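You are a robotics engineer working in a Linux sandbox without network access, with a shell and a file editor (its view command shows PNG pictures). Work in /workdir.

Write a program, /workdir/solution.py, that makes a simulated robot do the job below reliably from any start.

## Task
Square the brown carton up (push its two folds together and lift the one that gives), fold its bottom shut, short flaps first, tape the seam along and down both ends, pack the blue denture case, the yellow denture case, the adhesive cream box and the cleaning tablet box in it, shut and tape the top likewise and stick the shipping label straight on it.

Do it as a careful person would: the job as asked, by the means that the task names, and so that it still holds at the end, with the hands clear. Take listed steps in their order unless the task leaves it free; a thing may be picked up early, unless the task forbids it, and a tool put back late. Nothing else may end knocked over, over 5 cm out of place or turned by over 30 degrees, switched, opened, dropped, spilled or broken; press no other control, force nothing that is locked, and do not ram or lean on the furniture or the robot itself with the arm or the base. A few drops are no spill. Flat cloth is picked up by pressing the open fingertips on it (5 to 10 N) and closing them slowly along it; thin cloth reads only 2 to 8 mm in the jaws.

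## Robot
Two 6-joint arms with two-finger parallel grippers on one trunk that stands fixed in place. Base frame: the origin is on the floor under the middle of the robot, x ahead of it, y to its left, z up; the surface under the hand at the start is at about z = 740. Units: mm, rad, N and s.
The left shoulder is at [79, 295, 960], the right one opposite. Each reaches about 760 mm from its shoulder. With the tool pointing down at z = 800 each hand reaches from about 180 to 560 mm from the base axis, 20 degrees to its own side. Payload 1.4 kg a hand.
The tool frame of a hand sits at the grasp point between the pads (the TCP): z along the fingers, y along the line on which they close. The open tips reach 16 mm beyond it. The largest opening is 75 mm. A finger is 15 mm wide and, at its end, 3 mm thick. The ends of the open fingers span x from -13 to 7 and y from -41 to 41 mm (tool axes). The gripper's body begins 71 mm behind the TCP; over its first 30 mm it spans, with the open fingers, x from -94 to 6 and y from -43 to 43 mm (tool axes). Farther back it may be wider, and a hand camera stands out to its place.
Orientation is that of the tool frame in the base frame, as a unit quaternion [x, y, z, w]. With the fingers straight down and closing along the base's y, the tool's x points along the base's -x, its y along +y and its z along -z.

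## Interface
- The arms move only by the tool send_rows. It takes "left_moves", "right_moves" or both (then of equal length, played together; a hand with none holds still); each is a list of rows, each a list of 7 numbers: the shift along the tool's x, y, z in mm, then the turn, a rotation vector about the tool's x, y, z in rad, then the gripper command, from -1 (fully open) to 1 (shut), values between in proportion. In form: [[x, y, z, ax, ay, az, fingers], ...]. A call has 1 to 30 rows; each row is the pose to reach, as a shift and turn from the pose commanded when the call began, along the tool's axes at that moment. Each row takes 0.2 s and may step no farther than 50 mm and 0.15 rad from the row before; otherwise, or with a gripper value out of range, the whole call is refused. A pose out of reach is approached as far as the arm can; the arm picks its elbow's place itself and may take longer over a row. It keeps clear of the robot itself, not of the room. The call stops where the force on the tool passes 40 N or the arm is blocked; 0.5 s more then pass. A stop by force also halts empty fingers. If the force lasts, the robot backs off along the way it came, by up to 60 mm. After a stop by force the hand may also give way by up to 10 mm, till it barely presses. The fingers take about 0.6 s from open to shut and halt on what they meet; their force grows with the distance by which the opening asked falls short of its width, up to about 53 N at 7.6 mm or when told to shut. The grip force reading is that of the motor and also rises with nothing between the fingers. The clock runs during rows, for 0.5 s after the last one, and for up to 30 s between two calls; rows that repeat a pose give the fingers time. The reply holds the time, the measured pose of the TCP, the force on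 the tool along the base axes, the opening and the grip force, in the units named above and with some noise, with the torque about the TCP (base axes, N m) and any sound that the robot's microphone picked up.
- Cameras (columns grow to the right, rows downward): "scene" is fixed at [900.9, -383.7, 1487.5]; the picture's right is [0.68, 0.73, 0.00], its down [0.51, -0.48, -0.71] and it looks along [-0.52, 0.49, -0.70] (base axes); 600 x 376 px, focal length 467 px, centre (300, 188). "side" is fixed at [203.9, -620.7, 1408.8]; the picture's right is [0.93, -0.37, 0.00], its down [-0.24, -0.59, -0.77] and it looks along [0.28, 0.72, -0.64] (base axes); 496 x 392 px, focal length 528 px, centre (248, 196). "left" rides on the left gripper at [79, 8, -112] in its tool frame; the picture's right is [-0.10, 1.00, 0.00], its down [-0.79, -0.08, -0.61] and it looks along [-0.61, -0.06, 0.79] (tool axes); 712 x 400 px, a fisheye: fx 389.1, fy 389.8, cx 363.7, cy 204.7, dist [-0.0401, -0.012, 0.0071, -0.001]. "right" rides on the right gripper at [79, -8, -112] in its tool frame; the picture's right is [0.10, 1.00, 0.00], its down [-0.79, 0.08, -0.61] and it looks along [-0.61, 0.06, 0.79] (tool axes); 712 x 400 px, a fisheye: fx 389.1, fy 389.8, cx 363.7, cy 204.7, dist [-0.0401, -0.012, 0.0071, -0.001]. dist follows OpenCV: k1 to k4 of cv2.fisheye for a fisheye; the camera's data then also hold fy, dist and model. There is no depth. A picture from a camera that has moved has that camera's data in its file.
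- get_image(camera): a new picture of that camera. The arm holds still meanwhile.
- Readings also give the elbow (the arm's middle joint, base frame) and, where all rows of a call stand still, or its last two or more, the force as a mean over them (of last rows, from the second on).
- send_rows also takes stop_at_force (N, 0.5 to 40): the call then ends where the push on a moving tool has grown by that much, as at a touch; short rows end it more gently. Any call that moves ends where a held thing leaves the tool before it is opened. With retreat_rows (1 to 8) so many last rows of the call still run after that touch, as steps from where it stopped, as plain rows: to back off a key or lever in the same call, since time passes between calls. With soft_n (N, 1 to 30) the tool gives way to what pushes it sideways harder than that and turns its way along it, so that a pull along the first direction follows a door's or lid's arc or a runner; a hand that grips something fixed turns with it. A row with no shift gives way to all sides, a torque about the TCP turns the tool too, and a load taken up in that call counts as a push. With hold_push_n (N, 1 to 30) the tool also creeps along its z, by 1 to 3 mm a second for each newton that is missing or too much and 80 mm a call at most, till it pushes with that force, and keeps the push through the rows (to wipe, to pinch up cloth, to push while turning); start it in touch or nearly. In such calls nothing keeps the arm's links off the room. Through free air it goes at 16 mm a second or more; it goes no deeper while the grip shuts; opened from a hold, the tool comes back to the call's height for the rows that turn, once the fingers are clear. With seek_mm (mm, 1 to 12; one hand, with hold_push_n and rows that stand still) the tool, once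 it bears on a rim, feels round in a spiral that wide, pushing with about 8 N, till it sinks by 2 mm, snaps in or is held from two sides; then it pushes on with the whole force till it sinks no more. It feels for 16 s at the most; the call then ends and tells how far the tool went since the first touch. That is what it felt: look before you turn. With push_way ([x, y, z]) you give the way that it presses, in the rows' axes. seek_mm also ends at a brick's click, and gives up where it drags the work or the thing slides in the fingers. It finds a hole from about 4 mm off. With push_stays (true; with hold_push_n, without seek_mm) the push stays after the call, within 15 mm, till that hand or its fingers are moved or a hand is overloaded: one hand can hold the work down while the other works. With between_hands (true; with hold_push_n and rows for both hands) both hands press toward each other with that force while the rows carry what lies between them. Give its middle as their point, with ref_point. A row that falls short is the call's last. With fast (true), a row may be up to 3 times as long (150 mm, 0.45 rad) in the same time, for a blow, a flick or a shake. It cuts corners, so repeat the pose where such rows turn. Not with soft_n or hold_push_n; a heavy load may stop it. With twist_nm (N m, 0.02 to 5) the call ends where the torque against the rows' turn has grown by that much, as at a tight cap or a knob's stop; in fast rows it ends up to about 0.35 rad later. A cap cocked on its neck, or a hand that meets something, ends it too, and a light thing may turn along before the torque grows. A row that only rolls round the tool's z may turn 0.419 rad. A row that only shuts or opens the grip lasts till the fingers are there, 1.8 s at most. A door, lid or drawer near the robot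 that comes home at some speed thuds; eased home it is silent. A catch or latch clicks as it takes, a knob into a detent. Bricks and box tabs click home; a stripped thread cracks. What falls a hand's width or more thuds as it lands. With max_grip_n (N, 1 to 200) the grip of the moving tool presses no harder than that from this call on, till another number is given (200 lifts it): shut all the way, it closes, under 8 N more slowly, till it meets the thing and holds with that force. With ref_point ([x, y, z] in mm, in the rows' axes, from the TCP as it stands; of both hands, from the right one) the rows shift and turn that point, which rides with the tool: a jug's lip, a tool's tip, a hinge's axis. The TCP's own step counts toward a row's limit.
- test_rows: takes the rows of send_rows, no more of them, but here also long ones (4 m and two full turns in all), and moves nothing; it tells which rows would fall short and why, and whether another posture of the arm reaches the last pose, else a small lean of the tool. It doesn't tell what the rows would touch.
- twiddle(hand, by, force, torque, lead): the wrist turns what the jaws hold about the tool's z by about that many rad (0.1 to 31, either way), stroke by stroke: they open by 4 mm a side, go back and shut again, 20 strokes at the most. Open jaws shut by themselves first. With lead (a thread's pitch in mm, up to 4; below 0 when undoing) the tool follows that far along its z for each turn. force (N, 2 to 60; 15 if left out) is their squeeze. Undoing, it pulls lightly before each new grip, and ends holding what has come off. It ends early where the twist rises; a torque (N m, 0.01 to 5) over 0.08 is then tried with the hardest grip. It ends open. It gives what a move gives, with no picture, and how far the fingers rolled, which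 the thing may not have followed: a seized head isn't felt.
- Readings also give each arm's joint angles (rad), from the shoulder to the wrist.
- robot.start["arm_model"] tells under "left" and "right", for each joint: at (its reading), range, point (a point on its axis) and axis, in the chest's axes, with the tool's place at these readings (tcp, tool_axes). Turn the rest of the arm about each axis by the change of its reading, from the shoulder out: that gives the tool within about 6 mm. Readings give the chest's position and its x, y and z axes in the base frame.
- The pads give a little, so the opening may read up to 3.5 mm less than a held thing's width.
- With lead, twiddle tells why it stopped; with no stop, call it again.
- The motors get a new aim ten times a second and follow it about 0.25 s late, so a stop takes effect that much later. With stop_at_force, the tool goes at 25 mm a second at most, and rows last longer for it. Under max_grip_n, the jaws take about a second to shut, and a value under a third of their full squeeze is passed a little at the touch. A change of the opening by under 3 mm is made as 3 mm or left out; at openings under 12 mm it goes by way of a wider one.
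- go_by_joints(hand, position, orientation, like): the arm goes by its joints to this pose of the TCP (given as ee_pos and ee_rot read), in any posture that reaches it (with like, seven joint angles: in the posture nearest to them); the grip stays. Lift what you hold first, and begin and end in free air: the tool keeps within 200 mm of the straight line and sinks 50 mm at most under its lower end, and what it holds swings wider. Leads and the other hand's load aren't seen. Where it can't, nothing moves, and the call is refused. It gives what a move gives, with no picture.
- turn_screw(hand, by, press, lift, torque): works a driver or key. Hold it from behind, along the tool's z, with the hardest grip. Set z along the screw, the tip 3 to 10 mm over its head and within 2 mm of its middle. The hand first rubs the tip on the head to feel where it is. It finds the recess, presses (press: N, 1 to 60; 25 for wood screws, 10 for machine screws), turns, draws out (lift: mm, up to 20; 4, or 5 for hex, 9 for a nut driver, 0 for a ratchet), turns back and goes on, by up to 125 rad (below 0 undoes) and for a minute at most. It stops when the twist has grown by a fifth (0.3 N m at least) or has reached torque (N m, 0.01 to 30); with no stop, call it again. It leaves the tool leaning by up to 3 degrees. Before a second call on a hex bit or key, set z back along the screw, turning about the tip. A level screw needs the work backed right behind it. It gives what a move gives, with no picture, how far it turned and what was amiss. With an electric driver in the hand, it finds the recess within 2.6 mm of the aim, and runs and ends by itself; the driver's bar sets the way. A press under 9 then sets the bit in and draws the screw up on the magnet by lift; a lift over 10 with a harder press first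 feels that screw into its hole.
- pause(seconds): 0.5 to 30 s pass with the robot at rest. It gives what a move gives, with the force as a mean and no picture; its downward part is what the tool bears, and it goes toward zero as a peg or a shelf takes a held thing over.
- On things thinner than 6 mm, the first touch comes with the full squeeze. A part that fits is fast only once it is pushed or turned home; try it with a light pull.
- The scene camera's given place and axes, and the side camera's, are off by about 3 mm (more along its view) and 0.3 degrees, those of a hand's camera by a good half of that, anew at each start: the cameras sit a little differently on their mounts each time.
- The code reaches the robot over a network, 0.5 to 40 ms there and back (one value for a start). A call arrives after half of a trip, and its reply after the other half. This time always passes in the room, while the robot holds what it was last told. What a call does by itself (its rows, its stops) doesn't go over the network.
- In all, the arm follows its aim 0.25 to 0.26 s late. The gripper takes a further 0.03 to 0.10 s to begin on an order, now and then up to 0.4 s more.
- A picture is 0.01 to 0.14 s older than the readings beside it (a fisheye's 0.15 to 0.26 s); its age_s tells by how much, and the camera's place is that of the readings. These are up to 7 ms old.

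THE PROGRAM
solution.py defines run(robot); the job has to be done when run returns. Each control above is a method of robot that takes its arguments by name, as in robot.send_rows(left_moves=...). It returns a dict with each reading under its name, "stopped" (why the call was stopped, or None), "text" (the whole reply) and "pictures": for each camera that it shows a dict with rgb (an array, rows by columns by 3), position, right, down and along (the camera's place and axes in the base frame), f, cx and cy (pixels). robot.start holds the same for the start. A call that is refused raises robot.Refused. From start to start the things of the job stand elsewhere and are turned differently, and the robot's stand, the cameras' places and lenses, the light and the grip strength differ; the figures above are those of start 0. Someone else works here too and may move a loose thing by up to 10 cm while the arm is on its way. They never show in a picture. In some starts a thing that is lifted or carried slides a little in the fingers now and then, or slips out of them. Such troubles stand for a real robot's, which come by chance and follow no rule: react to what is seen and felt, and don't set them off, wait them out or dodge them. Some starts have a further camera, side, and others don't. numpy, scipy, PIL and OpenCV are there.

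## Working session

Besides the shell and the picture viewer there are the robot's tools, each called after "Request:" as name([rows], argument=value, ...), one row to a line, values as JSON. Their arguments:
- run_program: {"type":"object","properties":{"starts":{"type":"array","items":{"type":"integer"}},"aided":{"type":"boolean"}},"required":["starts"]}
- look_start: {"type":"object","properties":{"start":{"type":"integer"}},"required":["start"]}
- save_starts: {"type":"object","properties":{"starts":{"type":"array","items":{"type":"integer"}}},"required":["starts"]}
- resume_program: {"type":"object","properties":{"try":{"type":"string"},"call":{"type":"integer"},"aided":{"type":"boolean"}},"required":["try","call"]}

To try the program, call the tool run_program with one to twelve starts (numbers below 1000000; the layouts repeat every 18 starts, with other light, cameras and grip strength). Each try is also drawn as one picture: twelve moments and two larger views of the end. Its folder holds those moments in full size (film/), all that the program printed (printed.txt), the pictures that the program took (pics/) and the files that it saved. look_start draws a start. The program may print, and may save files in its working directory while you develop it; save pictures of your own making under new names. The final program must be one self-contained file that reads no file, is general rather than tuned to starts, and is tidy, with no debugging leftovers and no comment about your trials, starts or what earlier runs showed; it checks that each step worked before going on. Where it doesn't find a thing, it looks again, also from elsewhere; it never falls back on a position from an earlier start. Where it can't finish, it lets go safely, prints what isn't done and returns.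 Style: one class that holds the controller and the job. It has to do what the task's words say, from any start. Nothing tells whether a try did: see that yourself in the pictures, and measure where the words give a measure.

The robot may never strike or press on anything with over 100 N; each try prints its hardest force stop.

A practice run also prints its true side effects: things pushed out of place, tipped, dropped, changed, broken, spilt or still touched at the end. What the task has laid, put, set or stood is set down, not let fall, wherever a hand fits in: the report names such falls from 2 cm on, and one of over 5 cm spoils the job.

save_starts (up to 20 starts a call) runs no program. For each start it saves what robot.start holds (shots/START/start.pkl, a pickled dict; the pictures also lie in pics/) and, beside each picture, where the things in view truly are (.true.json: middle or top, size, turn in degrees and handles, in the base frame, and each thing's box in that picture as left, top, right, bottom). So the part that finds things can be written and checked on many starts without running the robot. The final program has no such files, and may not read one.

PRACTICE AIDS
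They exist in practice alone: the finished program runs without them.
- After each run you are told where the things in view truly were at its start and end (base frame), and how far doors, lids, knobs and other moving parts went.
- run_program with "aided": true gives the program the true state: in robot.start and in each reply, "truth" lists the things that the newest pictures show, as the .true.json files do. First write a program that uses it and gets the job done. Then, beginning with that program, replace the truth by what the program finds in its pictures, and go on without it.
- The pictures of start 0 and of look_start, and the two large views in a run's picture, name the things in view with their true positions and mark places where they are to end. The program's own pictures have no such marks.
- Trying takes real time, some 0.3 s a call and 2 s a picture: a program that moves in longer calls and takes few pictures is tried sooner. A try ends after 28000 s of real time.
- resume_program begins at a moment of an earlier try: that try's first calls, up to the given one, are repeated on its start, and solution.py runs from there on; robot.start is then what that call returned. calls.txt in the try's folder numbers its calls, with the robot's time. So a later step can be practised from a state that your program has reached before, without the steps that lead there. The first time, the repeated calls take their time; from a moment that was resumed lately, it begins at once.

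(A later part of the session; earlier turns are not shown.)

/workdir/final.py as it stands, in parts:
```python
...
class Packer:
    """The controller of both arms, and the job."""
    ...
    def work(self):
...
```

View /workdir/v/a.png

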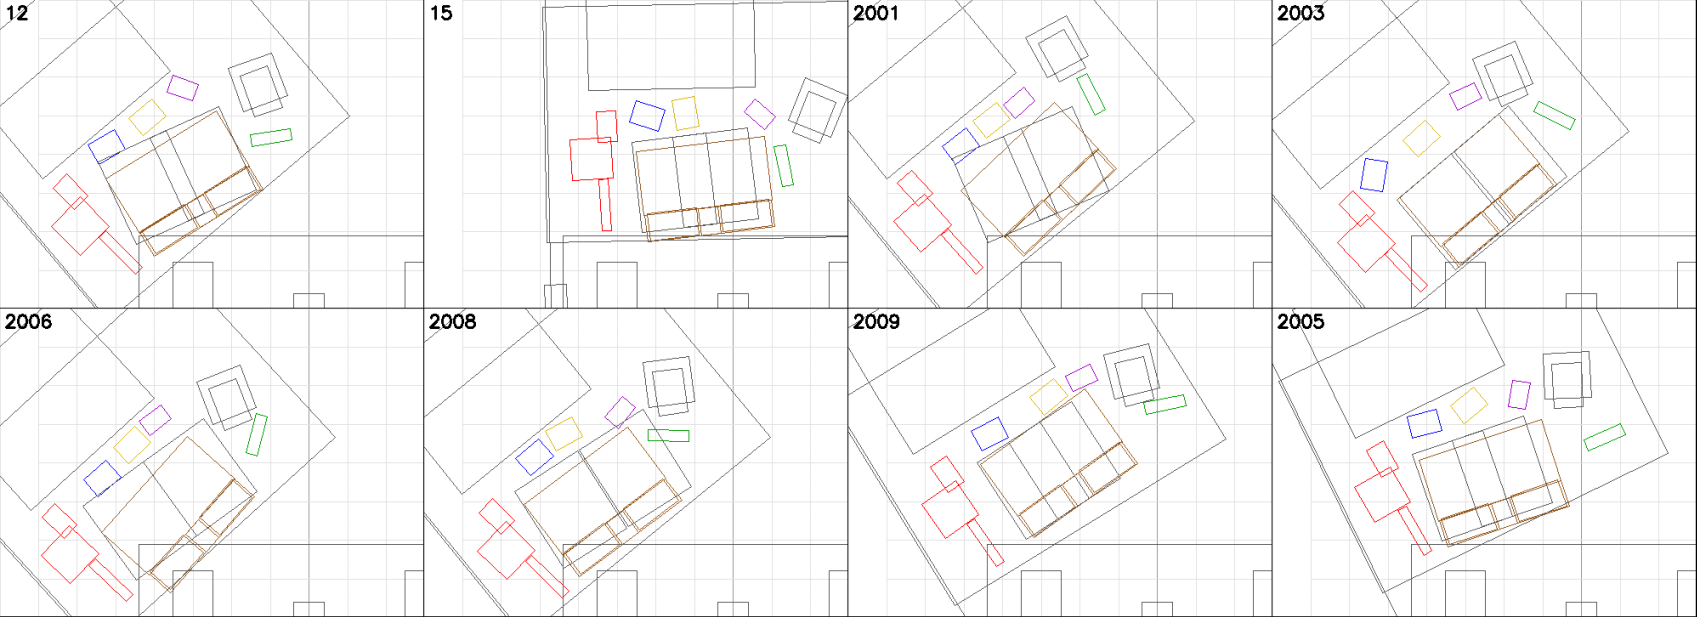

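```bash
cd /workdir && ./final.sh && cp final.py /tmp/unwrapped.py && python3 wrap.py final.py >/dev/null; diff /tmp/unwrapped.py final.py | grep '^>' | cut -c3- | head -330; wc final.py
```

```text
  2039  13212 109476 final.py
unused __init__
never loaded __init__
rest 1803 {'_arm', '_slant'}
rest 1816 {'_arm'}
rest 1828 {'_tilt'}
longest [160, 160, 162, 162, 164, 166, 166, 168, 173, 173] 48 142
"""Builds a flat carton, packs it, tapes it shut and labels it, with two soft arms. Lengths are in mm, angles in
degrees, forces in N. A pose is a pair of a place and axes, a box is a pose with half sizes. The geometry takes any
leading dimensions, so that whole paths, and many candidates for them, are worked out at once. """
FINGER = np.array([(-3, 1.5, 14, 2), (5, 1.5, 14, 2), (-10, 3, 4, 3), (4, 3, 4, 3), (-19, 4, -6, 4), (3, 4, -6, 4),
                   (-27, 6, -18, 6), (1, 6, -18, 6), (-35, 8, -30, 8), (-1, 8, -30, 8), (-43, 14, -50, 14),
                   (-7, 14, -50, 14), (-84, 14, -63, 12)])
PALM = np.array([(x, y, -77, 12) for x in (-83, -44, -5) for y in (-32, 0, 32)]
                + [(-44, 0, z, 31) for z in (-108, -132, -156, -180)]
    return tuple(np.concatenate([np.broadcast_to(path[k], lead + path[k].shape[-2 - k:]) for path in paths], -2 - k)
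                 for k in (0, 1))
    joints = [(-side * EZ, vec(60, 300 * side, 0)), (axes[..., 1], shoulder), (axes[..., 1], elbow),
              (axes[..., 1], fourth), (-side * axes[..., 0], wrist), (-side * tool[1][..., 2], wrist)]
    return np.stack([np.concatenate(np.broadcast_arrays(np.cross(axis, point - at) / 1000, axis), -1)
                     for axis, at in joints], -2)
    return error[:6] + np.where(np.arange(6) < 3, 0.03 * torque,
                                error[10] * (0.37 * torque + 0.12 * np.tanh(torque / 0.05)))
    """The error that is off the usual one by those shares of its spread. Its shift counts at the tool, in the home
    posture."""
    return np.sqrt(sum(np.maximum(out, 0) ** 2 for out in (x, y, z))) \
        + np.maximum(np.maximum(x, y), z).clip(max=0) - spheres[1]
    """The hinge of the upper flap on the wall that faces that way, folded in by the angle: x out of the flap, z to its
    rim."""
    return within((0, turn(EZ, facing)),
                  (vec(70, 0, 48) if facing % 180 else vec(95, 0, 44.5), turn(EY, np.negative(angle))))
    return within(within(carton, hinge(facing, angle)),
                  (vec(0, along, out), frame(vec(0, sin(slant), -cos(slant)), times(np.sign(side), EX))))
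    """The right hand's fingers lying across the seam, or drawn out from there. They roll a little where the wrist is at
    its limit."""
    heel, axes = within(within(carton, level(along, 0, holder_skew(carton), 46)),
                        (vec(0, 16 - out, up), frame(vec(0, sin(lean), -cos(lean)), EX)))
GUN_SPHERES = np.array([(x, -15, 0, 18) for x in (-140, -112, -84, -56)]
                       + [(35, 12, 0, 56), (-20, -15, -10, 22), (95, -30, -22, 12), (125, -25, 0, 14)]
SEAM = {"near end": [(-135, 70, 82, 0, 0), (-122, 12, 82, 0, 0), (-111, 12, 82, 0, 0),
                     (-110, 12, 82, 4.5, 0), (-110, 42, 88, 4.5, 0)],
        "near top": [(-111, 42, 88, 0, 0), (-118, 48, 88, 0, 0), (-112, 73, 88, 0, 0),
                     (-86, 73, 88, 0, 0), (-84, 64, 88, 0, 0), (-84, 63, 88, 0, -5), (-40, 63, 85, 0, -5)],
        "far end": [(97, 71, 40, 0, 0), (121, 64, 36, 0, 0), (121, 40, 36, 0, 0), (111, 38, 36, 0, 0),
                    (110, 38, 36, -4.5, 0), (110, 12, 36, -4.5, 0)], "cut": [(112, 12, 62, -4, 0)]}
    """The gun with its roller at that place in the plane of the seam. Toward the ends it is swung out of that plane, to
    ease the arm."""
    return within(carton, tool_at(vec(along, 0, up),
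                                  turn(EZ, swing * along / 110) @ frame(EY, vec(-sin(slope), 0, cos(slope))), ROLLER))
GOODS = {"blue denture case": vec(78, 58, 36), "yellow denture case": vec(78, 58, 36),
         "cleaning tablet box": vec(70, 45, 34), "adhesive cream box": vec(105, 30, 24)}
        within(within(carton, hinge(facing, 0)), (vec(1, 0, -48), EYE, vec(2, 97 if facing % 180 else 72, 48))),
        flap(carton, facing, SPREAD * (facing % 180 > 0)))]
FURNITURE = {"wall": (vec(0, 898, 400), EYE, vec(2000, 500, 1000)),
             "lever": (vec(-355, 385, 281), EYE, vec(80, 28, 18)),
    points = np.array([point for point in itertools.product(np.linspace(-1, 1, count), repeat=3)
                       if sorted(np.abs(point))[1] == 1])
        wall = within(carton, (turn(EZ, facing + shear * long)[..., 0] * (70 if long else 95),
                               turn(EZ, facing + shear * (not long))))
          "cleaning tablet box": ([(np.zeros(3), EYE, vec(35, 22.5, 17))], 17),
          "adhesive cream box": ([(11.5 * EZ, EYE, vec(52.5, 15, 0.5))], 12)}
HULLS = {"gun": [(vec(-87, -16, 0), EYE, vec(67, 12, 18)), (vec(35, 10, 0), EYE, vec(53, 53, 29)),
                 (vec(115, -35, 0), EYE, vec(40, 25, 29))],
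         "label": [(vec(26, 0, -37), EYE, vec(59, 60, 38)), *SHAPES["label"][0]],
         **{name: [(np.zeros(3), EYE, whole / 2)] for name, whole in GOODS.items()}}
COLOURS = {"carton": [(20, 46, 0.25, 0.5, 0.2, 1), (20, 60, 0.4, 2, 0.2, 0)], "gun": [(-15, 14, 0.42, 2, 0.3, 1)],
           "label": [WHITE], "blue denture case": [(195, 230, 0.36, 2, 0.3, 1), (198, 228, 0.15, 2, 1.5, 1), STICKER],
           "yellow denture case": [(34, 62, 0.52, 2, 0.5, 1), (30, 62, 0.8, 2, 0.4, 1), (44, 66, 0.22, 2, 2.2, 1),
                                   STICKER], "cleaning tablet box": [(236, 330, 0.11, 2, 0.2, 1)],
           "adhesive cream box": [WHITE, (110, 185, 0.12, 2, 1, 1)],
FINGER_RIM = np.array([(x, y, z) for x, z, thick in ((7, 16, 3), (-5, 16, 3), (7, -45, 26), (7, -62, 26),
                                                     (-55, -42, 26), (-97, -56, 26)) for y in (-1, thick)])
    return dict(camera=camera, rgb=rgb, planes=cv2.split(sharpened(rgb)), clear=np.ones(rgb.shape[:2], np.uint8),
                pose=camera_pose(picture), focal=vec(picture["f"], picture.get("fy", picture["f"])),
                centre=vec(picture["cx"], picture["cy"]), bend=picture.get("dist"))
    hue, saturation, brightness = np.moveaxis(cv2.cvtColor(np.float32(rgb).reshape(1, -1, 3),
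                                                           cv2.COLOR_RGB2HSV).reshape(rgb.shape), -1, 0)
    return np.max([least((hue - first) / 4, (last - hue) / 4, (saturation - pale) / 0.04,
                         (deep - saturation) / 0.04, (brightness / dark - 1) / 0.15, worth)
        keys, marks = sift.detectAndCompute(cv2.cvtColor(view["rgb"], cv2.COLOR_RGB2GRAY),
                                            cv2.erode(view["clear"], np.ones((7, 7))))
            marks, rays = np.sqrt(marks / marks.sum(1, keepdims=True)), to_rays(
                view, np.array([key.pt for key in keys]) - 0.25)
                found.append(np.c_[np.full((len(rays), 2), (i, j)), rays,
                                   other_rays[best]][sure][::sure.sum() // 60 + 1])
    one, other, base = np.einsum("nij,nj->ni", axes[i], pairs[:, 2:5]), \
        np.einsum("nij,nj->ni", axes[j], pairs[:, 5:]), eyes[j] - eyes[i]
    return 390 * (normal * base).sum(1) / np.sqrt(square) / (np.hypot(*far) + 1e-9), \
        (far > 80).all(0) & (far < 1200).all(0) & (square > 0.01)
        self.mount = {hand: within(inverse(chain(hand, self.home[hand])[0]), camera_pose(self.now["pictures"][hand]))
                      for hand in HANDS}
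            self.call("go_by_joints", hand=hand, position=place.tolist(),
                      orientation=Rotation.from_matrix(axes).as_quat().tolist())
        strides = np.max([np.maximum(size(np.diff(p, axis=0)) / 45, size(spun(back(R[:-1]) @ R[1:])) / 8)
                          for p, R in poses], 0)
                moves[hand + "_moves"] = np.c_[place, rad(spun(axes)),
                                               np.full(len(part), 1 - self.opening[hand] / 37.5)].tolist()
                return let_go and self.send({hand: row(path, slice(reached, None)) for hand, path in paths.items()},
                                            **options)
        ways = {hand: joined(self.goal[hand], row(path, np.minimum(np.arange(count), len(rows(path)[0]) - 1)))
                for hand, path in paths.items()}
        steps = np.max([np.maximum(size(shift) / step, size(swing) / min(step / 2.5, 7))
                        for shift, swing in legs.values()], 0).astype(int) + 1
        return {hand: (p[leg] + times(share, legs[hand][0][leg]), spin(times(share, legs[hand][1][leg])) @ R[leg])
                for hand, (p, R) in ways.items()}
            rub = plane @ self.rub[hand] \
                + 0.7 * np.linalg.solve(motion.T @ (motion / STIFFNESS[:, None]), lack @ motion)
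        tool = np.vstack([np.stack([finger, finger * (1, -1, 1, 1)], 1).reshape(-1, 4), PALM]
                         + [self.carried[hand]] * laden)
        arm = [(wrist - 62 * axes[..., 0], 42), ((wrist + fourth) / 2 - 45 * axes[..., 0], 30), (elbow, 67),
               (0.4 * shoulder + 0.6 * elbow, 38)]
        bulk = vec(0, 0, 24 - below / 2), EYE, vec(97 + 70 * abs(sin(self.shear)),
                                                   3 + 70 * cos(self.shear), 24 + below / 2)
        self.at["carton"], self.things["carton"] = pose, [within(pose, bulk),
                                                          *panels(pose, self.shear, self.upper)[1::3]]
            return ((gaps - wanted) * 50 / (wanted.clip(5) + 15)).min(-1) - np.abs(vec(*bulge)).sum((-1, -2)) / 25 \
                - run[..., -1] / 100
                bulge, best = max((bulge, best), search(score, *[(-reach, reach)] * 12, crowd=48, rounds=10),
                                  key=lambda found: found[1])
        spent = np.cumsum(np.maximum(size(np.diff(path[0], axis=0)) / 28,
                                     size(spun(path[1][1:] @ back(path[1][:-1]))) / 6) / pace + 0.015)
        first = max(HANDS, key=lambda hand: sphere_gap(self.spheres(hand, poses[hand], opening),
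                                                       self.standing(OTHER[hand])).min())
        avoid = *avoid, self.spheres(hand,
                                     joined(true_pose(hand, np.linspace(*ends, 5)[2:4], self.error[hand]), path), 45)
        return within(true_pose(hand, q, error),
                      (self.mount[hand][0] + error[11:14], spin(error[14:]) @ self.mount[hand][1]))
            view["angles"] = solve(camera, within(view["pose"], inverse(self.mount[camera])))[0] \
                + self.link_angles(camera) - self.angles(camera)
            rgb = np.vstack([colour(view, to_pixels(view, points)) for view in views if view["camera"] == camera]
                            + [np.tile(70 * CARD, (9, 1))])
            self.grey[camera] = np.median(
                rgb[(red > blue + 30) & (red > 1.25 * blue) & (red < 2.1 * blue) & (red < 1.35 * green)], 0) / CARD
        return self.room(name) + [grown(within(within(self.at["carton"], pose), HULLS[other][-1]), 4)
                                  for other, pose in self.load.items()]
        plain = np.all([sample(view["clear"], pixels) > 0.99] + [entry(view["pose"][0], rays, box) > 1
                                                                 for box in hiding], 0)
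        filled = np.array([cv2.filter2D(chart, -1, outline / outline.sum() - 0.6 * ring / ring.sum())
                           for outline, ring in zip(outlines, rings)])
                best = tried[np.argmax(sum(meeting(eye, rays, boxes) @ like for eye, rays, like in seen)
                                       - 8 * size((tried - guess) / (spans + 1e-9)) ** 2)]
        inside, outside = (sum(like[hit == side].sum() for hit, like in seen)
                           / (30 + sum(abs(like[hit == side]).sum() for hit, like in seen)) for side in (1, 0))
                pixels = [to_pixels(view, within(level(x, y, yaw), (rim + side * width * across, EYE))[0])
                          for side in (-1, 1)]
                total = total \
                    + size(times(plain, np.clip(5 * step - 4 * step.mean(-1, keepdims=True), -0.3, 0.3)).mean(-2))
        room, others = self.room(), [(centres, radii + 15)
                                     for centres, radii in map(all_of, (self.standing(OTHER[hand]), *avoid))]
            return (least(self.gaps(self.spheres(hand, pose, 75), room, others), 45) - off / 8
                    - abs(lean[2]) / 10)[:, 0]
        u, v, far, *lean = np.random.default_rng(0).uniform((-40, -200, 270, -50, -70, -180),
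                                                            (160, 240, 420, 80, 70, 180), (5000, 6)).T
            slopes = np.array([crossing(*lenses(shares + step / 1000), pairs)[0] - miss
                               for step in steps]) * 1000 * weight
        anywhere = ((*self.find(name, lambda *place: model(*place, *guess[3:]), views), *guess[3:])
                    for guess in guesses)
        (x, y, yaw), quality = self.best_fit(name, lambda *place: shape(name, pose(*place)), [known],
                                             (15, 15, 60 if name in GOODS else 20), views)
        """Notes how the carton stands or lies, as expected or as it may, with its shear and its upper flaps; tells
        whether it is seen."""
        found, quality = self.best_fit("carton", model, guesses,
                                       (25, 25, 12, 0, 20, *[25 * (stances[0, 2, 2] > 0.9)] * 4), views)
        """Brings a hand to the start of a plan for a loose thing, anew if that has moved. Gives the plan with its path
        set by a last look."""
        """Where the fingertips take the two folds, how the hands lean, to where the carton is slid while flat, and how
        far when half open."""
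                path = joined(at_fold(flat, hand, along, lean, first, out=vec(12, -10)),
                              at_fold(place, hand, along, lean, vec(first, 60, 138), slide * vec(0, 1, 1)))
            return least(*gaps, 12) + least(clearance(upright, TRUNK[:1]),
                                            clearance(slid, room) - 10, 8) + least(hoisting, 0) * 0.6 \
                - (abs(vec(along, ahead, yaw, slide, *leans) - (0, 0, 0, usual, 10, -30, 20, 20))
                   @ (0.12, 0.25, 0.5, 0.15, 0.2, 0.6, 0.2, 0.6))[:, 0]
            self.travel_both({hand: at_fold(flat, hand, along, leans[hand], lie()[3], out=25, up=50)
                              for hand in HANDS}, 0)
        flats = {hand: within(flat_under(*self.fit("carton", flat_panels, lie(), (12, 12, 0, 0), [view])[0]),
                              (10 * EY, EYE)) for hand, view in zip(HANDS, views)}
            return {hand: at_fold(flats[hand], hand, along, leans[hand], *state, up=up + raised.get(hand, 0), **out)
                    for hand in only}
        touching = {hand: tool_at(within(flats[hand], (vec(along, 180 * SIDE[hand] - 10, 0), EYE))[0],
                                  pose[1], vec(7, 3 * SIDE[hand], 16))
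        """The hand, and its path, that takes the lying carton by its uppermost bottom flap and stands it on its other
        end."""
        tilt, drawn, lift = np.array([(0, 0, 0), (15, 0, 0), (30, 0.1, 6), (44, 0.55, 15), (57, 1, 15), (68, 1, 6),
                                      (79, 1, 3), (90, 1, 1)]).T
                entering, sides = self.spheres(hand, row(path, [0, 1]), 75), [flap(carton, facing, 0)
                                                                              for facing in (0, 180)]
                return least(self.gaps(self.spheres(hand, path, 20), room).min(-1), clearance(entering, room + sides)
                             + 8, 30, clearance(outline(row(tube, slice(2, None)), vec(97, 72, 118)), room) + 18,
                             self.on_bench(outline(row(tube, [-1]), vec(97, 72, 118), 2)) + 15) \
                    - (bend / 3 + abs(slant) / 10 + abs(along) / 6 + abs(last - 86 - 0.65 * bend) / 4
                       + abs(ahead) / 15)[:, 0]
        share, lift, out = np.array([(0, 0, 110), (0, 0, 52), (0, 4, 52), (0.33, 4, 52), (0.67, 4, 52), (1, 4, 52),
                                     (1, 0, 52), (1, 0, 115)]).T
                return least(self.gaps(spheres, room).min(-1),
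                             clearance(spheres, map(flap, [way] * 2, FACINGS[::2], self.upper[::2])) + 10, 25) \
        self.insist(lambda: self.set_carton(target), lambda: apart(self.at["carton"], target) < 25,
                    "the carton doesn't get to its place")
            return flap_grip(carton, 90 * SIDE[hand], vec(first[hand], first[hand], -42, SPREAD, SPREAD), slant, along,
                             vec(105, 52, 52, 52, 110), side)
        carton, room, facing = self.at["carton"], self.room("carton") \
            + self.things["carton"][2::2], {"left": 0, "right": 180}
            return tool_at(on_flap(carton, facing[hand], folding, 0, out),
                           leaning(x + share * dx + (out - 60).clip(0) / 3, y + share * dy, roll))
            gaps = least(self.gaps(spheres, room),
                         self.slant_gaps(spheres, *(flap(carton, end, folding.clip(-5)) for end in (0, 180))), 18)
        """The right hand sets the carton to the target by its right flap and rolls that over the short flaps, which the
        left keeps down. Then the left hand folds the other flap."""
            return within(target,
                          tool_at(vec(0, across, np.full(4, 42)), turn(EX, sideways) @ turn(EY, lean) @ frame(-EZ, EX)))
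            free = joined(flap_grip(carton, -90, spread, slant, where, vec(100, 52)),
                          flap_grip(target, -90, 44, slant, where, vec(52, 115)))
            right, left = self.spheres("right", flap_grip(target, -90, rolled, slant, where),
                                       4), self.spheres("left", spanning(*span), 75)
            return least(
                self.gaps(self.spheres("right", free, 45), room).min(-1), self.gaps(right, room, [left]).min(-1), 20,
                clearance(right, [body(target), flap(target, 90, -2)]) + 11, self.gaps(coming, room).min(-1),
                clearance(coming, [flap(target, 90, last)]) + 5, clearance(left, [flap(target, -90, rolled)]) + 5) \
            gaps = least(self.gaps(left, room, [right]),
                         self.slant_gaps(left, flap(target, 90, folding.clip(last - 5))), 18)
        self.move(10,
                  right=joined(shifted(self.goal["right"], 3 * EZ), shifted(rolling(spread), 3 * EZ), rolling(spread)))
            return {hand: tool_at(path[0] + apply(path[2] @ turn(EY, 90 * share), spots[hand]),
                                  path[2] @ turn(EY, aim + sweep * share) @ turn(EX, SIDE[hand] * lean))
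                - (abs(vec(*way) - (380, place[1], first, 38, *(47, 0, 75) * 2))
                   @ (0.07, 0.07, 0.2, 0.5, *(0.1, 0, 0.3) * 2))[:, 0]
            self.hold("left", "gun",
                      shifted(inverse(gun_grip(facing)), (self.pose("left")[0] - self.goal["left"][0]) * EZ))
        """Sees with the hand's own camera how far the gun has slid in the jaws, and with the other's how its roller has
        swung. Tells whether it sits well enough for taping."""
        fits = (self.fit("tape", lambda swung: seen("tape", slid, 0, swung), [guess], [span], other, [])
                for guess, span in ((0, 7), (-19, 12)))
            return least(self.gun_reach(gun, 1, -1), clearance(laid, self.room("gun")),
                         self.on_bench(spheres_at(gun, GUN_SPHERES[3:])), 15) \
        return least(self.gaps(self.spheres("left", within(gun, gun_grip(1)), laden=False), room).min(-1),
                     clearance(spheres_at(gun, GUN_SPHERES), room))
                self.press("left", self.at["carton"][1] @ vec(along, 0, up),
                           within(self.seat["left"], (ROLLER, EYE))[0])
            felt = within(inverse(self.at["carton"]), (self.point("left", self.push["left"][1]), EYE))[0][0] \
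                - SEAM["near end"][-1][0]
        """The best way to pick a box up and to do the rest. freedom limits how far the jaws are off its middle, lean,
        tilt and twist. Gives the room to spare, the hand, its opening and its path, and what rest gives besides its own
        room and its liking."""
                own = least(self.gaps(arm, room, table=TABLE - 5).min(-1) - 3,
                            3 * box_gap(arm, box)[:, 1:3].min((-1, -2)) - 9, 12)
                return own + spare + liking - (abs(along) / 8 + abs(lean) / 20 + abs(tilt) / 4
                                               + abs(twist) / 6)[:, 0], least(own, spare), path, *more
                way, best = search(lambda *way: plan(*way)[0], *((-most, most) for most in freedom), *bounds, crowd=64,
                                   rounds=16, rival=rival)
        return least(3 * self.gaps(arm, boxes, table=TABLE - 5).min(-1) - 3,
                     clearance(outline(laid, GOODS[name] / 2, 2), boxes) + 4, 12)
        return self.plan_taking(name, self.room(name), (15, 45, 6, 12), rest, (-27, 27), (-10, 10), (-play, play),
                                (-50, 50), (-30, 30))
            laid = resting(within(self.bench, (vec(u, v, vec(2, 60)), EYE))[0],
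                           turn(EZ, yaw + flip) @ turn(EX, tilt / 2), half)
            above = np.max([self.gaps(self.spheres(either, (laid[0][:, :1], leaning(0, 0, yaw + vec(0, 180))), 75),
                                      room, table=0) for either in HANDS], (0, 2))
            spare = least(self.setting_room(hand, name, grip, laid, [grown(box, 12) for box in room]),
                          self.on_bench(outline(laid, half, 2)))
        """A place for the open carton between the arms, which leaves a hand room to take that box and lets it reach
        in."""
            return spare, reach - 10 - (np.hypot(x - 340, y - 50) / 15 + abs(yaw - 39) / 4
                                        + apart(place, self.at["carton"]) / 15)[:, 0], place
        return row(self.plan_taking(name, self.room(name, "carton"), LOOSE_GRIP, rest, (290, 480),
                                    (-160, 300), (10, 70))[-1], 0)
        """The way into the carton if it has the needed room, else perhaps one to a better place; and which of them it
        is. The carton is moved first where that helps."""
            if not (self.follow(30, **{hand: row(setting, upper[::-1])}) and self.move(9, **{hand: row(setting, 0)})
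                    and self.behind(hand) < 22 - 2 * needed):
        place, quality = self.fit(name, lambda *place: shape(name, within(self.at["carton"], pose(*place))),
                                  (x, y, yaw), (45, 35, 40), views, walls(self.at["carton"]))
        """How much room the right hand has to peel the label off and to lay it on the carton, and how well that grip
        suits."""
        spare = least(self.gaps(taking, room + [grown(body(carton, 50), 2)]).min(-1),
                      self.gaps(laying, room).min(-1), 20)
        return self.fit("label", lambda *off: shape("label", within(pose, level(*off, 0))), (0, 0, 0),
                        (20, 20, 12), views, [])
        self.watch("right", spot[0],
                   self.spheres("left", shifted(self.goal["left"], times(vec(0, -75), spot[1][:, 0]))))
            return least(self.gaps(self.spheres("left", touching(*lean)), room, still).min(-1), 25) \
                - np.hypot(*lean[:2])[:, 0] / 3
        """Does a step of the job, after a trouble anew from what is seen; gives the first trouble if it can't be
        done."""
        steps = {"finding the things": self.get_bearings, "squaring the carton": self.square_up,
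                 "laying the tape gun ready": self.ready_gun, "standing the carton on end": self.stand_up,
                 "shutting and taping its bottom": self.close_end,
                 "turning it over": self.turn_over, "packing it": self.pack,
  2164  13225 112753 final.py
```

```bash
cd /workdir && df -h . | tail -1 && du -sh runs && cat > rec.py <<'E'


import pickle


class Rec:
    def __init__(self, robot):
        self.r, self.start, self.Refused, self.f = robot, robot.start, robot.Refused, open("rec.pkl", "wb")
        self.dump("start", {}, robot.start)

    def dump(self, name, a, out):
        if isinstance(out, dict):
            out = dict(out)
            if out.get("pictures"):
                out["pictures"] = {c: {**p, "rgb": cv2.imencode(".png", np.asarray(p["rgb"]))[1]} for c, p in out["pictures"].items()}
        pickle.dump((name, a, out), self.f); self.f.flush()

    def __getattr__(self, name):
        def f(**a):
            try:
                out = getattr(self.r, name)(**a)
            except self.Refused as e:
                self.dump(name, a, str(e))
                raise
            self.dump(name, a, out)
            return out
        return f


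def run(robot):
    Packer(Rec(robot)).work()
E
./final.sh >/dev/null; cp -r f src/f_100; cp final.py src/final_100.py; cat final.py rec.py > solution.py; python3 -c "import solution"
```

```text
/dev/vda        252G   20G   62G  25% /
16G	runs
```

Request:
run_program(starts=[270,271,273,274,277,278,279,282,283,285,286,287])

```text
start 270: the program ran to its end; ended at 1467 s after 1062 calls; force stops 0; side effects: none; picture: runs/100_start270/film.png
truly, at the start (base frame, mm): blue denture case middle [627.0, 193.0, 758.0], turned 95.0 degrees; brown carton inside top [423.0, 157.0, 813.0], turned -91.0 degrees; yellow denture case middle [643.0, 62.0, 758.0], turned -94.0 degrees; adhesive cream box middle [455.0, -222.0, 752.0], turned 178.0 degrees; cleaning tablet box middle [374.0, -121.0, 757.0], turned -22.0 degrees; shipping label middle [571.0, -196.0, 815.0], turned -91.0 degrees; brown carton right bottom flap middle [381.0, -7.0, 744.0], turned to -0.0 degrees (shut 90.0, open 0.0); brown carton back bottom flap middle [378.0, 19.0, 751.0], turned to 0.0 degrees (shut 90.0, open 0.0); brown carton left bottom flap middle [386.0, 183.0, 748.0], turned to 0.0 degrees (shut 90.0, open 0.0); brown carton front bottom flap middle [381.0, 158.0, 742.0], turned to 0.0 degrees (shut 90.0, open 0.0); brown carton right wall middle [461.0, -9.0, 744.0], turned to 2.0 degrees (shut 90.0, open 0.0); brown carton back wall middle [462.0, 16.0, 751.0], turned to 178.0 degrees (shut 90.0, open 0.0); brown carton left wall middle [466.0, 181.0, 748.0], turned to 2.0 degrees (shut 90.0, open 0.0); brown carton right top flap middle [541.0, -11.0, 744.0], turned to -0.0 degrees (shut 90.0, open 0.0); brown carton back top flap middle [545.0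, 14.0, 751.0], turned to 0.0 degrees (shut 90.0, open 0.0); brown carton left top flap middle [546.0, 179.0, 748.0], turned to 0.0 degrees (shut 90.0, open 0.0)
truly, at the end (base frame, mm): brown carton middle [392.0, 94.0, 790.0], turned 26.0 degrees; shipping label middle [421.0, 27.0, 840.0], turned -65.0 degrees; brown carton front top flap middle [407.0, 62.0, 838.0], turned to 90.2 degrees (shut 90.0, open 0.0); brown carton right top flap middle [478.0, 56.0, 834.0], turned to 89.9 degrees (shut 90.0, open 0.0); brown carton right wall middle [511.0, 72.0, 790.0], turned to 89.6 degrees (shut 90.0, open 0.0); red tape gun middle [515.0, 367.0, 769.0], turned 3.0 degrees; brown carton back top flap middle [439.0, -2.0, 838.0], turned to 89.9 degrees (shut 90.0, open 0.0); brown carton left top flap middle [368.0, 4.0, 834.0], turned to 89.9 degrees (shut 90.0, open 0.0); brown carton left wall middle [336.0, -12.0, 790.0], turned to 89.6 degrees (shut 90.0, open 0.0); brown carton back wall middle [455.0, -35.0, 790.0], turned to 90.4 degrees (shut 90.0, open 0.0); door lever middle [118.0, 522.0, 1021.0], turned to -0.0 degrees (shut 0.0, open 40.0); carton leaflet middle [794.0, 148.0, 873.0], turned -91.0 degrees
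truly, parts that move: brown carton right bottom flap turns from 90 (shut) to 0 (open) degrees: -0 at the start, -0 to 130.9 on the way, 89.7 at the end; brown carton back bottom flap turns from 90 (shut) to 0 (open) degrees: 0 at the start, -40 to 89.9 on the way, 89.9 at the end; brown carton left bottom flap turns from 90 (shut) to 0 (open) degrees: 0 at the start, 0 to 125.1 on the way, 89.7 at the end; brown carton front bottom flap turns from 90 (shut) to 0 (open) degrees: 0 at the start, -41 to 90.3 on the way, 90.1 at the end; brown carton right wall turns from 90 (shut) to 0 (open) degrees: 2 at the start, 2 to 135 on the way, 89.6 at the end; brown carton back wall turns from 90 (shut) to 0 (open) degrees: 178 at the start, 45 to 178 on the way, 90.4 at the end; brown carton left wall turns from 90 (shut) to 0 (open) degrees: 2 at the start, 2 to 135 on the way, 89.6 at the end; brown carton right top flap turns from 90 (shut) to 0 (open) degrees: -0 at the start, -0 to 128.3 on the way, 89.9 at the end

start 271: the program ran to its end; ended at 1578 s after 1159 calls; force stops 0; side effects: none; picture: runs/100_start271/film.png
truly, at the start (base frame, mm): blue denture case middle [654.0, 244.0, 758.0], turned -100.0 degrees; brown carton inside top [388.0, 163.0, 813.0], turned -74.0 degrees; yellow denture case middle [638.0, 110.0, 758.0], turned -86.0 degrees; adhesive cream box middle [358.0, -191.0, 752.0], turned -176.0 degrees; cleaning tablet box middle [685.0, -70.0, 757.0], turned 150.0 degrees; shipping label middle [636.0, -207.0, 815.0], turned -104.0 degrees; brown carton left bottom flap middle [344.0, 177.0, 748.0], turned to 0.0 degrees (shut 90.0, open 0.0); brown carton front bottom flap middle [347.0, 152.0, 742.0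], turned to 0.0 degrees (shut 90.0, open 0.0); brown carton left wall middle [421.0, 199.0, 748.0], turned to 2.0 degrees (shut 90.0, open 0.0); brown carton left top flap middle [498.0, 220.0, 748.0], turned to 0.0 degrees (shut 90.0, open 0.0); brown carton front top flap middle [509.0, 197.0, 742.0], turned to 0.0 degrees (shut 90.0, open 0.0); brown carton back bottom flap middle [385.0, 17.0, 751.0], turned to 0.0 degrees (shut 90.0, open 0.0); brown carton back wall middle [466.0, 40.0, 751.0], turned to 178.0 degrees (shut 90.0, open 0.0); brown carton right bottom flap middle [396.0, -6.0, 744.0], turned to -0.0 degrees (shut 90.0, open 0.0); door lever middle [138.0, 553.0, 1021.0], turned to -0.0 degrees (shut 0.0, open 40.0); brown carton right wall middle [473.0, 16.0, 744.0], turned to 2.0 degrees (shut 90.0, open 0.0)
truly, at the end (base frame, mm): brown carton middle [389.0, 104.0, 790.0], turned 26.0 degrees; shipping label middle [420.0, 41.0, 840.0], turned -64.0 degrees; brown carton front top flap middle [405.0, 72.0, 838.0], turned to 90.3 degrees (shut 90.0, open 0.0); brown carton right top flap middle [477.0, 67.0, 834.0], turned to 89.9 degrees (shut 90.0, open 0.0); brown carton right wall middle [509.0, 83.0, 790.0], turned to 88.9 degrees (shut 90.0, open 0.0); red tape gun middle [542.0, 380.0, 769.0], turned -2.0 degrees; brown carton back top flap middle [439.0, 9.0, 838.0], turned to 90.3 degrees (shut 90.0, open 0.0); brown carton back wall middle [455.0, -23.0, 790.0], turned to 91.1 degrees (shut 90.0, open 0.0); brown carton left wall middle [335.0, -2.0, 790.0], turned to 88.9 degrees (shut 90.0, open 0.0); door lever middle [138.0, 553.0, 1021.0], turned to -0.0 degrees (shut 0.0, open 40.0); carton leaflet middle [806.0, 189.0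, 873.0], turned -95.0 degrees
truly, parts that move: brown carton left bottom flap turns from 90 (shut) to 0 (open) degrees: 0 at the start, 0 to 126.7 on the way, 89.7 at the end; brown carton front bottom flap turns from 90 (shut) to 0 (open) degrees: 0 at the start, -41 to 90.4 on the way, 90 at the end; brown carton left wall turns from 90 (shut) to 0 (open) degrees: 2 at the start, 2 to 135 on the way, 88.9 at the end; brown carton left top flap turns from 90 (shut) to 0 (open) degrees: 0 at the start, 0 to 123.6 on the way, 89.9 at the end; brown carton front top flap turns from 90 (shut) to 0 (open) degrees: 0 at the start, -40.7 to 90.3 on the way, 90.3 at the end; brown carton back bottom flap turns from 90 (shut) to 0 (open) degrees: 0 at the start, -40.2 to 90 on the way, 90 at the end; brown carton back wall turns from 90 (shut) to 0 (open) degrees: 178 at the start, 45 to 178 on the way, 91.1 at the end; brown carton right bottom flap turns from 90 (shut) to 0 (open) degrees: -0 at the start, -0 to 124.1 on the way, 89.7 at the end

start 273: the program ran to its end; ended at 1465 s after 1060 calls; force stops 0; side effects: none; picture: runs/100_start273/film.png
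truly, at the start (base frame, mm): blue denture case middle [545.0, 272.0, 758.0], turned -75.0 degrees; brown carton inside top [306.0, 206.0, 813.0], turned -76.0 degrees; yellow denture case middle [557.0, 115.0, 758.0], turned -71.0 degrees; adhesive cream box middle [379.0, -65.0, 752.0], turned 47.0 degrees; cleaning tablet box middle [660.0, -66.0, 757.0], turned 113.0 degrees; shipping label middle [522.0, -109.0, 815.0], turned -85.0 degrees; brown carton left wall middle [340.0, 241.0, 748.0], turned to 2.0 degrees (shut 90.0, open 0.0); brown carton left bottom flap middle [263.0, 221.0, 748.0], turned to 0.0 degrees (shut 90.0, open 0.0); brown carton front bottom flap middle [265.0, 196.0, 742.0], turned to 0.0 degrees (shut 90.0, open 0.0); brown carton left top flap middle [418.0, 260.0, 748.0], turned to 0.0 degrees (shut 90.0, open 0.0); brown carton front top flap middle [428.0, 237.0, 742.0], turned to 0.0 degrees (shut 90.0, open 0.0); brown carton back wall middle [381.0, 81.0, 751.0], turned to 178.0 degrees (shut 90.0, open 0.0); brown carton back bottom flap middle [299.0, 60.0, 751.0], turned to 0.0 degrees (shut 90.0, open 0.0); brown carton back top flap middle [462.0, 101.0, 751.0], turned to 0.0 degrees (shut 90.0, open 0.0); brown carton right wall middle [387.0, 56.0, 744.0], turned to 2.0 degrees (shut 90.0, open 0.0); brown carton right bottom flap middle [309.0, 37.0, 744.0], turned to -0.0 degrees (shut 90.0, open 0.0)
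truly, at the end (base frame, mm): brown carton middle [359.0, 111.0, 790.0], turned 30.0 degrees; shipping label middle [395.0, 51.0, 840.0], turned -61.0 degrees; red tape gun middle [420.0, 433.0, 769.0], turned 4.0 degrees; brown carton front top flap middle [376.0, 80.0, 838.0], turned to 90.3 degrees (shut 90.0, open 0.0); brown carton right top flap middle [448.0, 79.0, 834.0], turned to 90.0 degrees (shut 90.0, open 0.0); brown carton right wall middle [479.0, 97.0, 790.0], turned to 89.1 degrees (shut 90.0, open 0.0); brown carton left top flap middle [341.0, 19.0, 834.0], turned to 90.0 degrees (shut 90.0, open 0.0); brown carton back top flap middle [414.0, 18.0, 838.0], turned to 90.3 degrees (shut 90.0, open 0.0); brown carton left wall middle [311.0, 1.0, 790.0], turned to 89.1 degrees (shut 90.0, open 0.0); brown carton back wall middle [431.0, -13.0, 790.0], turned to 90.9 degrees (shut 90.0, open 0.0); door lever middle [-7.0, 556.0, 1021.0], turned to -0.0 degrees (shut 0.0, open 40.0); carton leaflet middle [719.0, 262.0, 873.0], turned -81.0 degrees
truly, parts that move: brown carton left wall turns from 90 (shut) to 0 (open) degrees: 2 at the start, 2 to 135 on the way, 89.1 at the end; brown carton left bottom flap turns from 90 (shut) to 0 (open) degrees: 0 at the start, 0 to 124.7 on the way, 89.7 at the end; brown carton front bottom flap turns from 90 (shut) to 0 (open) degrees: 0 at the start, -41 to 90.4 on the way, 89.9 at the end; brown carton left top flap turns from 90 (shut) to 0 (open) degrees: 0 at the start, 0 to 125.4 on the way, 90 at the end; brown carton front top flap turns from 90 (shut) to 0 (open) degrees: 0 at the start, -39.9 to 90.3 on the way, 90.3 at the end; brown carton back wall turns from 90 (shut) to 0 (open) degrees: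 178 at the start, 45 to 178 on the way, 90.9 at the end; brown carton back bottom flap turns from 90 (shut) to 0 (open) degrees: 0 at the start, -40.6 to 90 on the way, 89.9 at the end; brown carton back top flap turns from 90 (shut) to 0 (open) degrees: 0 at the start, -40.4 to 90.3 on the way, 90.3 at the end

start 274: the program ran to its end; ended at 1562 s after 1123 calls; force stops 0; side effects: none; picture: runs/100_start274/film.png
truly, at the start (base frame, mm): blue denture case middle [664.0, 164.0, 758.0], turned -92.0 degrees; brown carton inside top [444.0, 134.0, 813.0], turned -96.0 degrees; yellow denture case middle [639.0, -38.0, 758.0], turned 8.0 degrees; adhesive cream box middle [388.0, -142.0, 752.0], turned 152.0 degrees; cleaning tablet box middle [672.0, -154.0, 757.0], turned 167.0 degrees; shipping label middle [536.0, -253.0, 815.0], turned -99.0 degrees; brown carton left bottom flap middle [409.0, 163.0, 748.0], turned to 0.0 degrees (shut 90.0, open 0.0); brown carton front bottom flap middle [403.0, 138.0, 742.0], turned to 0.0 degrees (shut 90.0, open 0.0); brown carton left wall middle [488.0, 155.0, 748.0], turned to 2.0 degrees (shut 90.0, open 0.0); brown carton right bottom flap middle [391.0, -26.0, 744.0], turned to -0.0 degrees (shut 90.0, open 0.0); brown carton back bottom flap middle [389.0, -1.0, 751.0], turned to 0.0 degrees (shut 90.0, open 0.0); brown carton right wall middle [470.0, -34.0, 744.0], turned to 2.0 degrees (shut 90.0, open 0.0); brown carton back wall middle [473.0, -9.0, 751.0], turned to 178.0 degrees (shut 90.0, open 0.0); brown carton left top flap middle [568.0, 147.0, 748.0], turned to 0.0 degrees (shut 90.0, open 0.0); brown carton front top flap middle [570.0, 122.0, 742.0], turned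 to 0.0 degrees (shut 90.0, open 0.0); red tape gun middle [564.0, 312.0, 769.0], turned -3.0 degrees
truly, at the end (base frame, mm): brown carton middle [414.0, 27.0, 790.0], turned 25.0 degrees; shipping label middle [450.0, -39.0, 840.0], turned -65.0 degrees; brown carton front top flap middle [429.0, -6.0, 838.0], turned to 90.2 degrees (shut 90.0, open 0.0); red tape gun middle [563.0, 312.0, 769.0], turned -3.0 degrees; brown carton right top flap middle [500.0, -13.0, 834.0], turned to 89.9 degrees (shut 90.0, open 0.0); brown carton left top flap middle [389.0, -64.0, 834.0], turned to 89.9 degrees (shut 90.0, open 0.0); brown carton back top flap middle [459.0, -71.0, 838.0], turned to 90.2 degrees (shut 90.0, open 0.0); brown carton right wall middle [532.0, 2.0, 790.0], turned to 89.9 degrees (shut 90.0, open 0.0); brown carton left wall middle [356.0, -79.0, 790.0], turned to 89.9 degrees (shut 90.0, open 0.0); brown carton back wall middle [474.0, -104.0, 790.0], turned to 90.1 degrees (shut 90.0, open 0.0); door lever middle [161.0, 495.0, 1021.0], turned to -0.0 degrees (shut 0.0, open 40.0); carton leaflet middle [833.0, 108.0, 873.0], turned -91.0 degrees
truly, parts that move: brown carton left bottom flap turns from 90 (shut) to 0 (open) degrees: 0 at the start, 0 to 127.6 on the way, 89.7 at the end; brown carton front bottom flap turns from 90 (shut) to 0 (open) degrees: 0 at the start, -40.7 to 90.3 on the way, 90.1 at the end; brown carton left wall turns from 90 (shut) to 0 (open) degrees: 2 at the start, 2 to 135 on the way, 89.9 at the end; brown carton right bottom flap turns from 90 (shut) to 0 (open) degrees: -0 at the start, -0 to 123 on the way, 89.7 at the end; brown carton back bottom flap turns from 90 (shut) to 0 (open) degrees: 0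 at the start, -40.6 to 90 on the way, 89.9 at the end; brown carton right wall turns from 90 (shut) to 0 (open) degrees: 2 at the start, 2 to 135 on the way, 89.9 at the end; brown carton back wall turns from 90 (shut) to 0 (open) degrees: 178 at the start, 45 to 178 on the way, 90.1 at the end; brown carton left top flap turns from 90 (shut) to 0 (open) degrees: 0 at the start, 0 to 121.7 on the way, 89.9 at the end

start 277: the program ran to its end; ended at 1546 s after 1087 calls; force stops 0; side effects: none; picture: runs/100_start277/film.png
truly, at the start (base frame, mm): brown carton middle [438.0, 97.0, 742.0], turned -77.0 degrees; blue denture case middle [660.0, 177.0, 758.0], turned 103.0 degrees; brown carton inside top [397.0, 88.0, 813.0], turned -77.0 degrees; yellow denture case middle [657.0, -69.0, 758.0], turned -80.0 degrees; adhesive cream box middle [512.0, -220.0, 752.0], turned -176.0 degrees; cleaning tablet box middle [394.0, -278.0, 757.0], turned -178.0 degrees; shipping label middle [666.0, -229.0, 815.0], turned -113.0 degrees; brown carton left bottom flap middle [355.0, 103.0, 748.0], turned to 0.0 degrees (shut 90.0, open 0.0); brown carton left wall middle [432.0, 122.0, 748.0], turned to 2.0 degrees (shut 90.0, open 0.0); brown carton front bottom flap middle [357.0, 78.0, 742.0], turned to 0.0 degrees (shut 90.0, open 0.0); brown carton left top flap middle [510.0, 140.0, 748.0], turned to 0.0 degrees (shut 90.0, open 0.0); brown carton front top flap middle [520.0, 116.0, 742.0], turned to 0.0 degrees (shut 90.0, open 0.0); red tape gun middle [519.0, 323.0, 769.0], turned 3.0 degrees; brown carton back bottom flap middle [388.0, -58.0, 751.0], turned to 0.0 degrees (shut 90.0, open 0.0); brown carton back wall middle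 [470.0, -39.0, 751.0], turned to 178.0 degrees (shut 90.0, open 0.0); brown carton right bottom flap middle [398.0, -82.0, 744.0], turned to -0.0 degrees (shut 90.0, open 0.0)
truly, at the end (base frame, mm): brown carton middle [414.0, 59.0, 790.0], turned 25.0 degrees; shipping label middle [443.0, -6.0, 840.0], turned -65.0 degrees; brown carton front top flap middle [429.0, 26.0, 838.0], turned to 90.2 degrees (shut 90.0, open 0.0); brown carton right top flap middle [499.0, 19.0, 834.0], turned to 90.0 degrees (shut 90.0, open 0.0); red tape gun middle [516.0, 324.0, 769.0], turned 3.0 degrees; brown carton left top flap middle [388.0, -32.0, 834.0], turned to 90.0 degrees (shut 90.0, open 0.0); brown carton back top flap middle [459.0, -39.0, 838.0], turned to 90.3 degrees (shut 90.0, open 0.0); brown carton right wall middle [532.0, 34.0, 790.0], turned to 89.8 degrees (shut 90.0, open 0.0); brown carton left wall middle [356.0, -47.0, 790.0], turned to 89.8 degrees (shut 90.0, open 0.0); brown carton back wall middle [474.0, -72.0, 790.0], turned to 90.2 degrees (shut 90.0, open 0.0); door lever middle [148.0, 471.0, 1021.0], turned to -0.0 degrees (shut 0.0, open 40.0); carton leaflet middle [820.0, 106.0, 873.0], turned -92.0 degrees
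truly, parts that move: brown carton left bottom flap turns from 90 (shut) to 0 (open) degrees: 0 at the start, 0 to 127.6 on the way, 89.7 at the end; brown carton left wall turns from 90 (shut) to 0 (open) degrees: 2 at the start, 2 to 135 on the way, 89.8 at the end; brown carton front bottom flap turns from 90 (shut) to 0 (open) degrees: 0 at the start, -40.7 to 90.3 on the way, 90 at the end; brown carton left top flap turns from 90 (shut) to 0 (open) degrees: 0 at the start, 0 to 122 on the way, 90 at the end; brown carton front top flap turns from 90 (shut) to 0 (open) degrees: 0 at the start, -40.4 to 90.3 on the way, 90.2 at the end; brown carton back bottom flap turns from 90 (shut) to 0 (open) degrees: 0 at the start, -40.2 to 90.1 on the way, 90 at the end; brown carton back wall turns from 90 (shut) to 0 (open) degrees: 178 at the start, 45 to 178 on the way, 90.2 at the end; brown carton right bottom flap turns from 90 (shut) to 0 (open) degrees: -0 at the start, -0 to 127.7 on the way, 89.7 at the end

start 278: the program ran to its end; ended at 1419 s after 1039 calls; force stops 0; side effects: none; picture: runs/100_start278/film.png
truly, at the start (base frame, mm): blue denture case middle [607.0, 265.0, 758.0], turned -104.0 degrees; brown carton inside top [358.0, 228.0, 813.0], turned -87.0 degrees; yellow denture case middle [599.0, 162.0, 758.0], turned -87.0 degrees; adhesive cream box middle [420.0, -134.0, 752.0], turned -11.0 degrees; cleaning tablet box middle [599.0, 31.0, 757.0], turned -82.0 degrees; shipping label middle [543.0, -112.0, 815.0], turned -110.0 degrees; brown carton left bottom flap middle [319.0, 252.0, 748.0], turned to 0.0 degrees (shut 90.0, open 0.0); brown carton front bottom flap middle [316.0, 226.0, 742.0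], turned to 0.0 degrees (shut 90.0, open 0.0); brown carton left wall middle [399.0, 255.0, 748.0], turned to 2.0 degrees (shut 90.0, open 0.0); brown carton back bottom flap middle [323.0, 87.0, 751.0], turned to 0.0 degrees (shut 90.0, open 0.0); brown carton left top flap middle [479.0, 259.0, 748.0], turned to 0.0 degrees (shut 90.0, open 0.0); brown carton front top flap middle [484.0, 234.0, 742.0], turned to 0.0 degrees (shut 90.0, open 0.0); brown carton back wall middle [407.0, 90.0, 751.0], turned to 178.0 degrees (shut 90.0, open 0.0); brown carton right bottom flap middle [328.0, 62.0, 744.0], turned to -0.0 degrees (shut 90.0, open 0.0); brown carton right wall middle [408.0, 65.0, 744.0], turned to 2.0 degrees (shut 90.0, open 0.0); red tape gun middle [472.0, 460.0, 769.0], turned -5.0 degrees
truly, at the end (base frame, mm): brown carton middle [385.0, 106.0, 790.0], turned 20.0 degrees; shipping label middle [424.0, 38.0, 840.0], turned -71.0 degrees; red tape gun middle [469.0, 460.0, 769.0], turned -5.0 degrees; brown carton front top flap middle [397.0, 72.0, 838.0], turned to 90.3 degrees (shut 90.0, open 0.0); brown carton right top flap middle [469.0, 60.0, 834.0], turned to 89.9 degrees (shut 90.0, open 0.0); brown carton left top flap middle [354.0, 19.0, 834.0], turned to 89.9 degrees (shut 90.0, open 0.0); brown carton right wall middle [502.0, 73.0, 790.0], turned to 88.5 degrees (shut 90.0, open 0.0); brown carton back top flap middle [426.0, 6.0, 838.0], turned to 90.2 degrees (shut 90.0, open 0.0); brown carton left wall middle [321.0, 5.0, 790.0], turned to 88.5 degrees (shut 90.0, open 0.0); brown carton back wall middle [438.0, -28.0, 790.0], turned to 91.5 degrees (shut 90.0, open 0.0); door lever middle [81.0, 620.0, 1021.0], turned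 to -0.0 degrees (shut 0.0, open 40.0); carton leaflet middle [767.0, 278.0, 873.0], turned -93.0 degrees
truly, parts that move: brown carton left bottom flap turns from 90 (shut) to 0 (open) degrees: 0 at the start, 0 to 125.7 on the way, 89.7 at the end; brown carton front bottom flap turns from 90 (shut) to 0 (open) degrees: 0 at the start, -41 to 90.4 on the way, 90 at the end; brown carton left wall turns from 90 (shut) to 0 (open) degrees: 2 at the start, 2 to 135 on the way, 88.5 at the end; brown carton back bottom flap turns from 90 (shut) to 0 (open) degrees: 0 at the start, -40.1 to 90 on the way, 90 at the end; brown carton left top flap turns from 90 (shut) to 0 (open) degrees: 0 at the start, 0 to 128.6 on the way, 89.9 at the end; brown carton front top flap turns from 90 (shut) to 0 (open) degrees: 0 at the start, -40.3 to 90.3 on the way, 90.3 at the end; brown carton back wall turns from 90 (shut) to 0 (open) degrees: 178 at the start, 45 to 178 on the way, 91.5 at the end; brown carton right bottom flap turns from 90 (shut) to 0 (open) degrees: -0 at the start, -0 to 128.2 on the way, 89.7 at the end

start 279: the program ran to its end; ended at 1606 s after 1143 calls; force stops 1, the hardest at 40 N; side effects: none; picture: runs/100_start279/film.png
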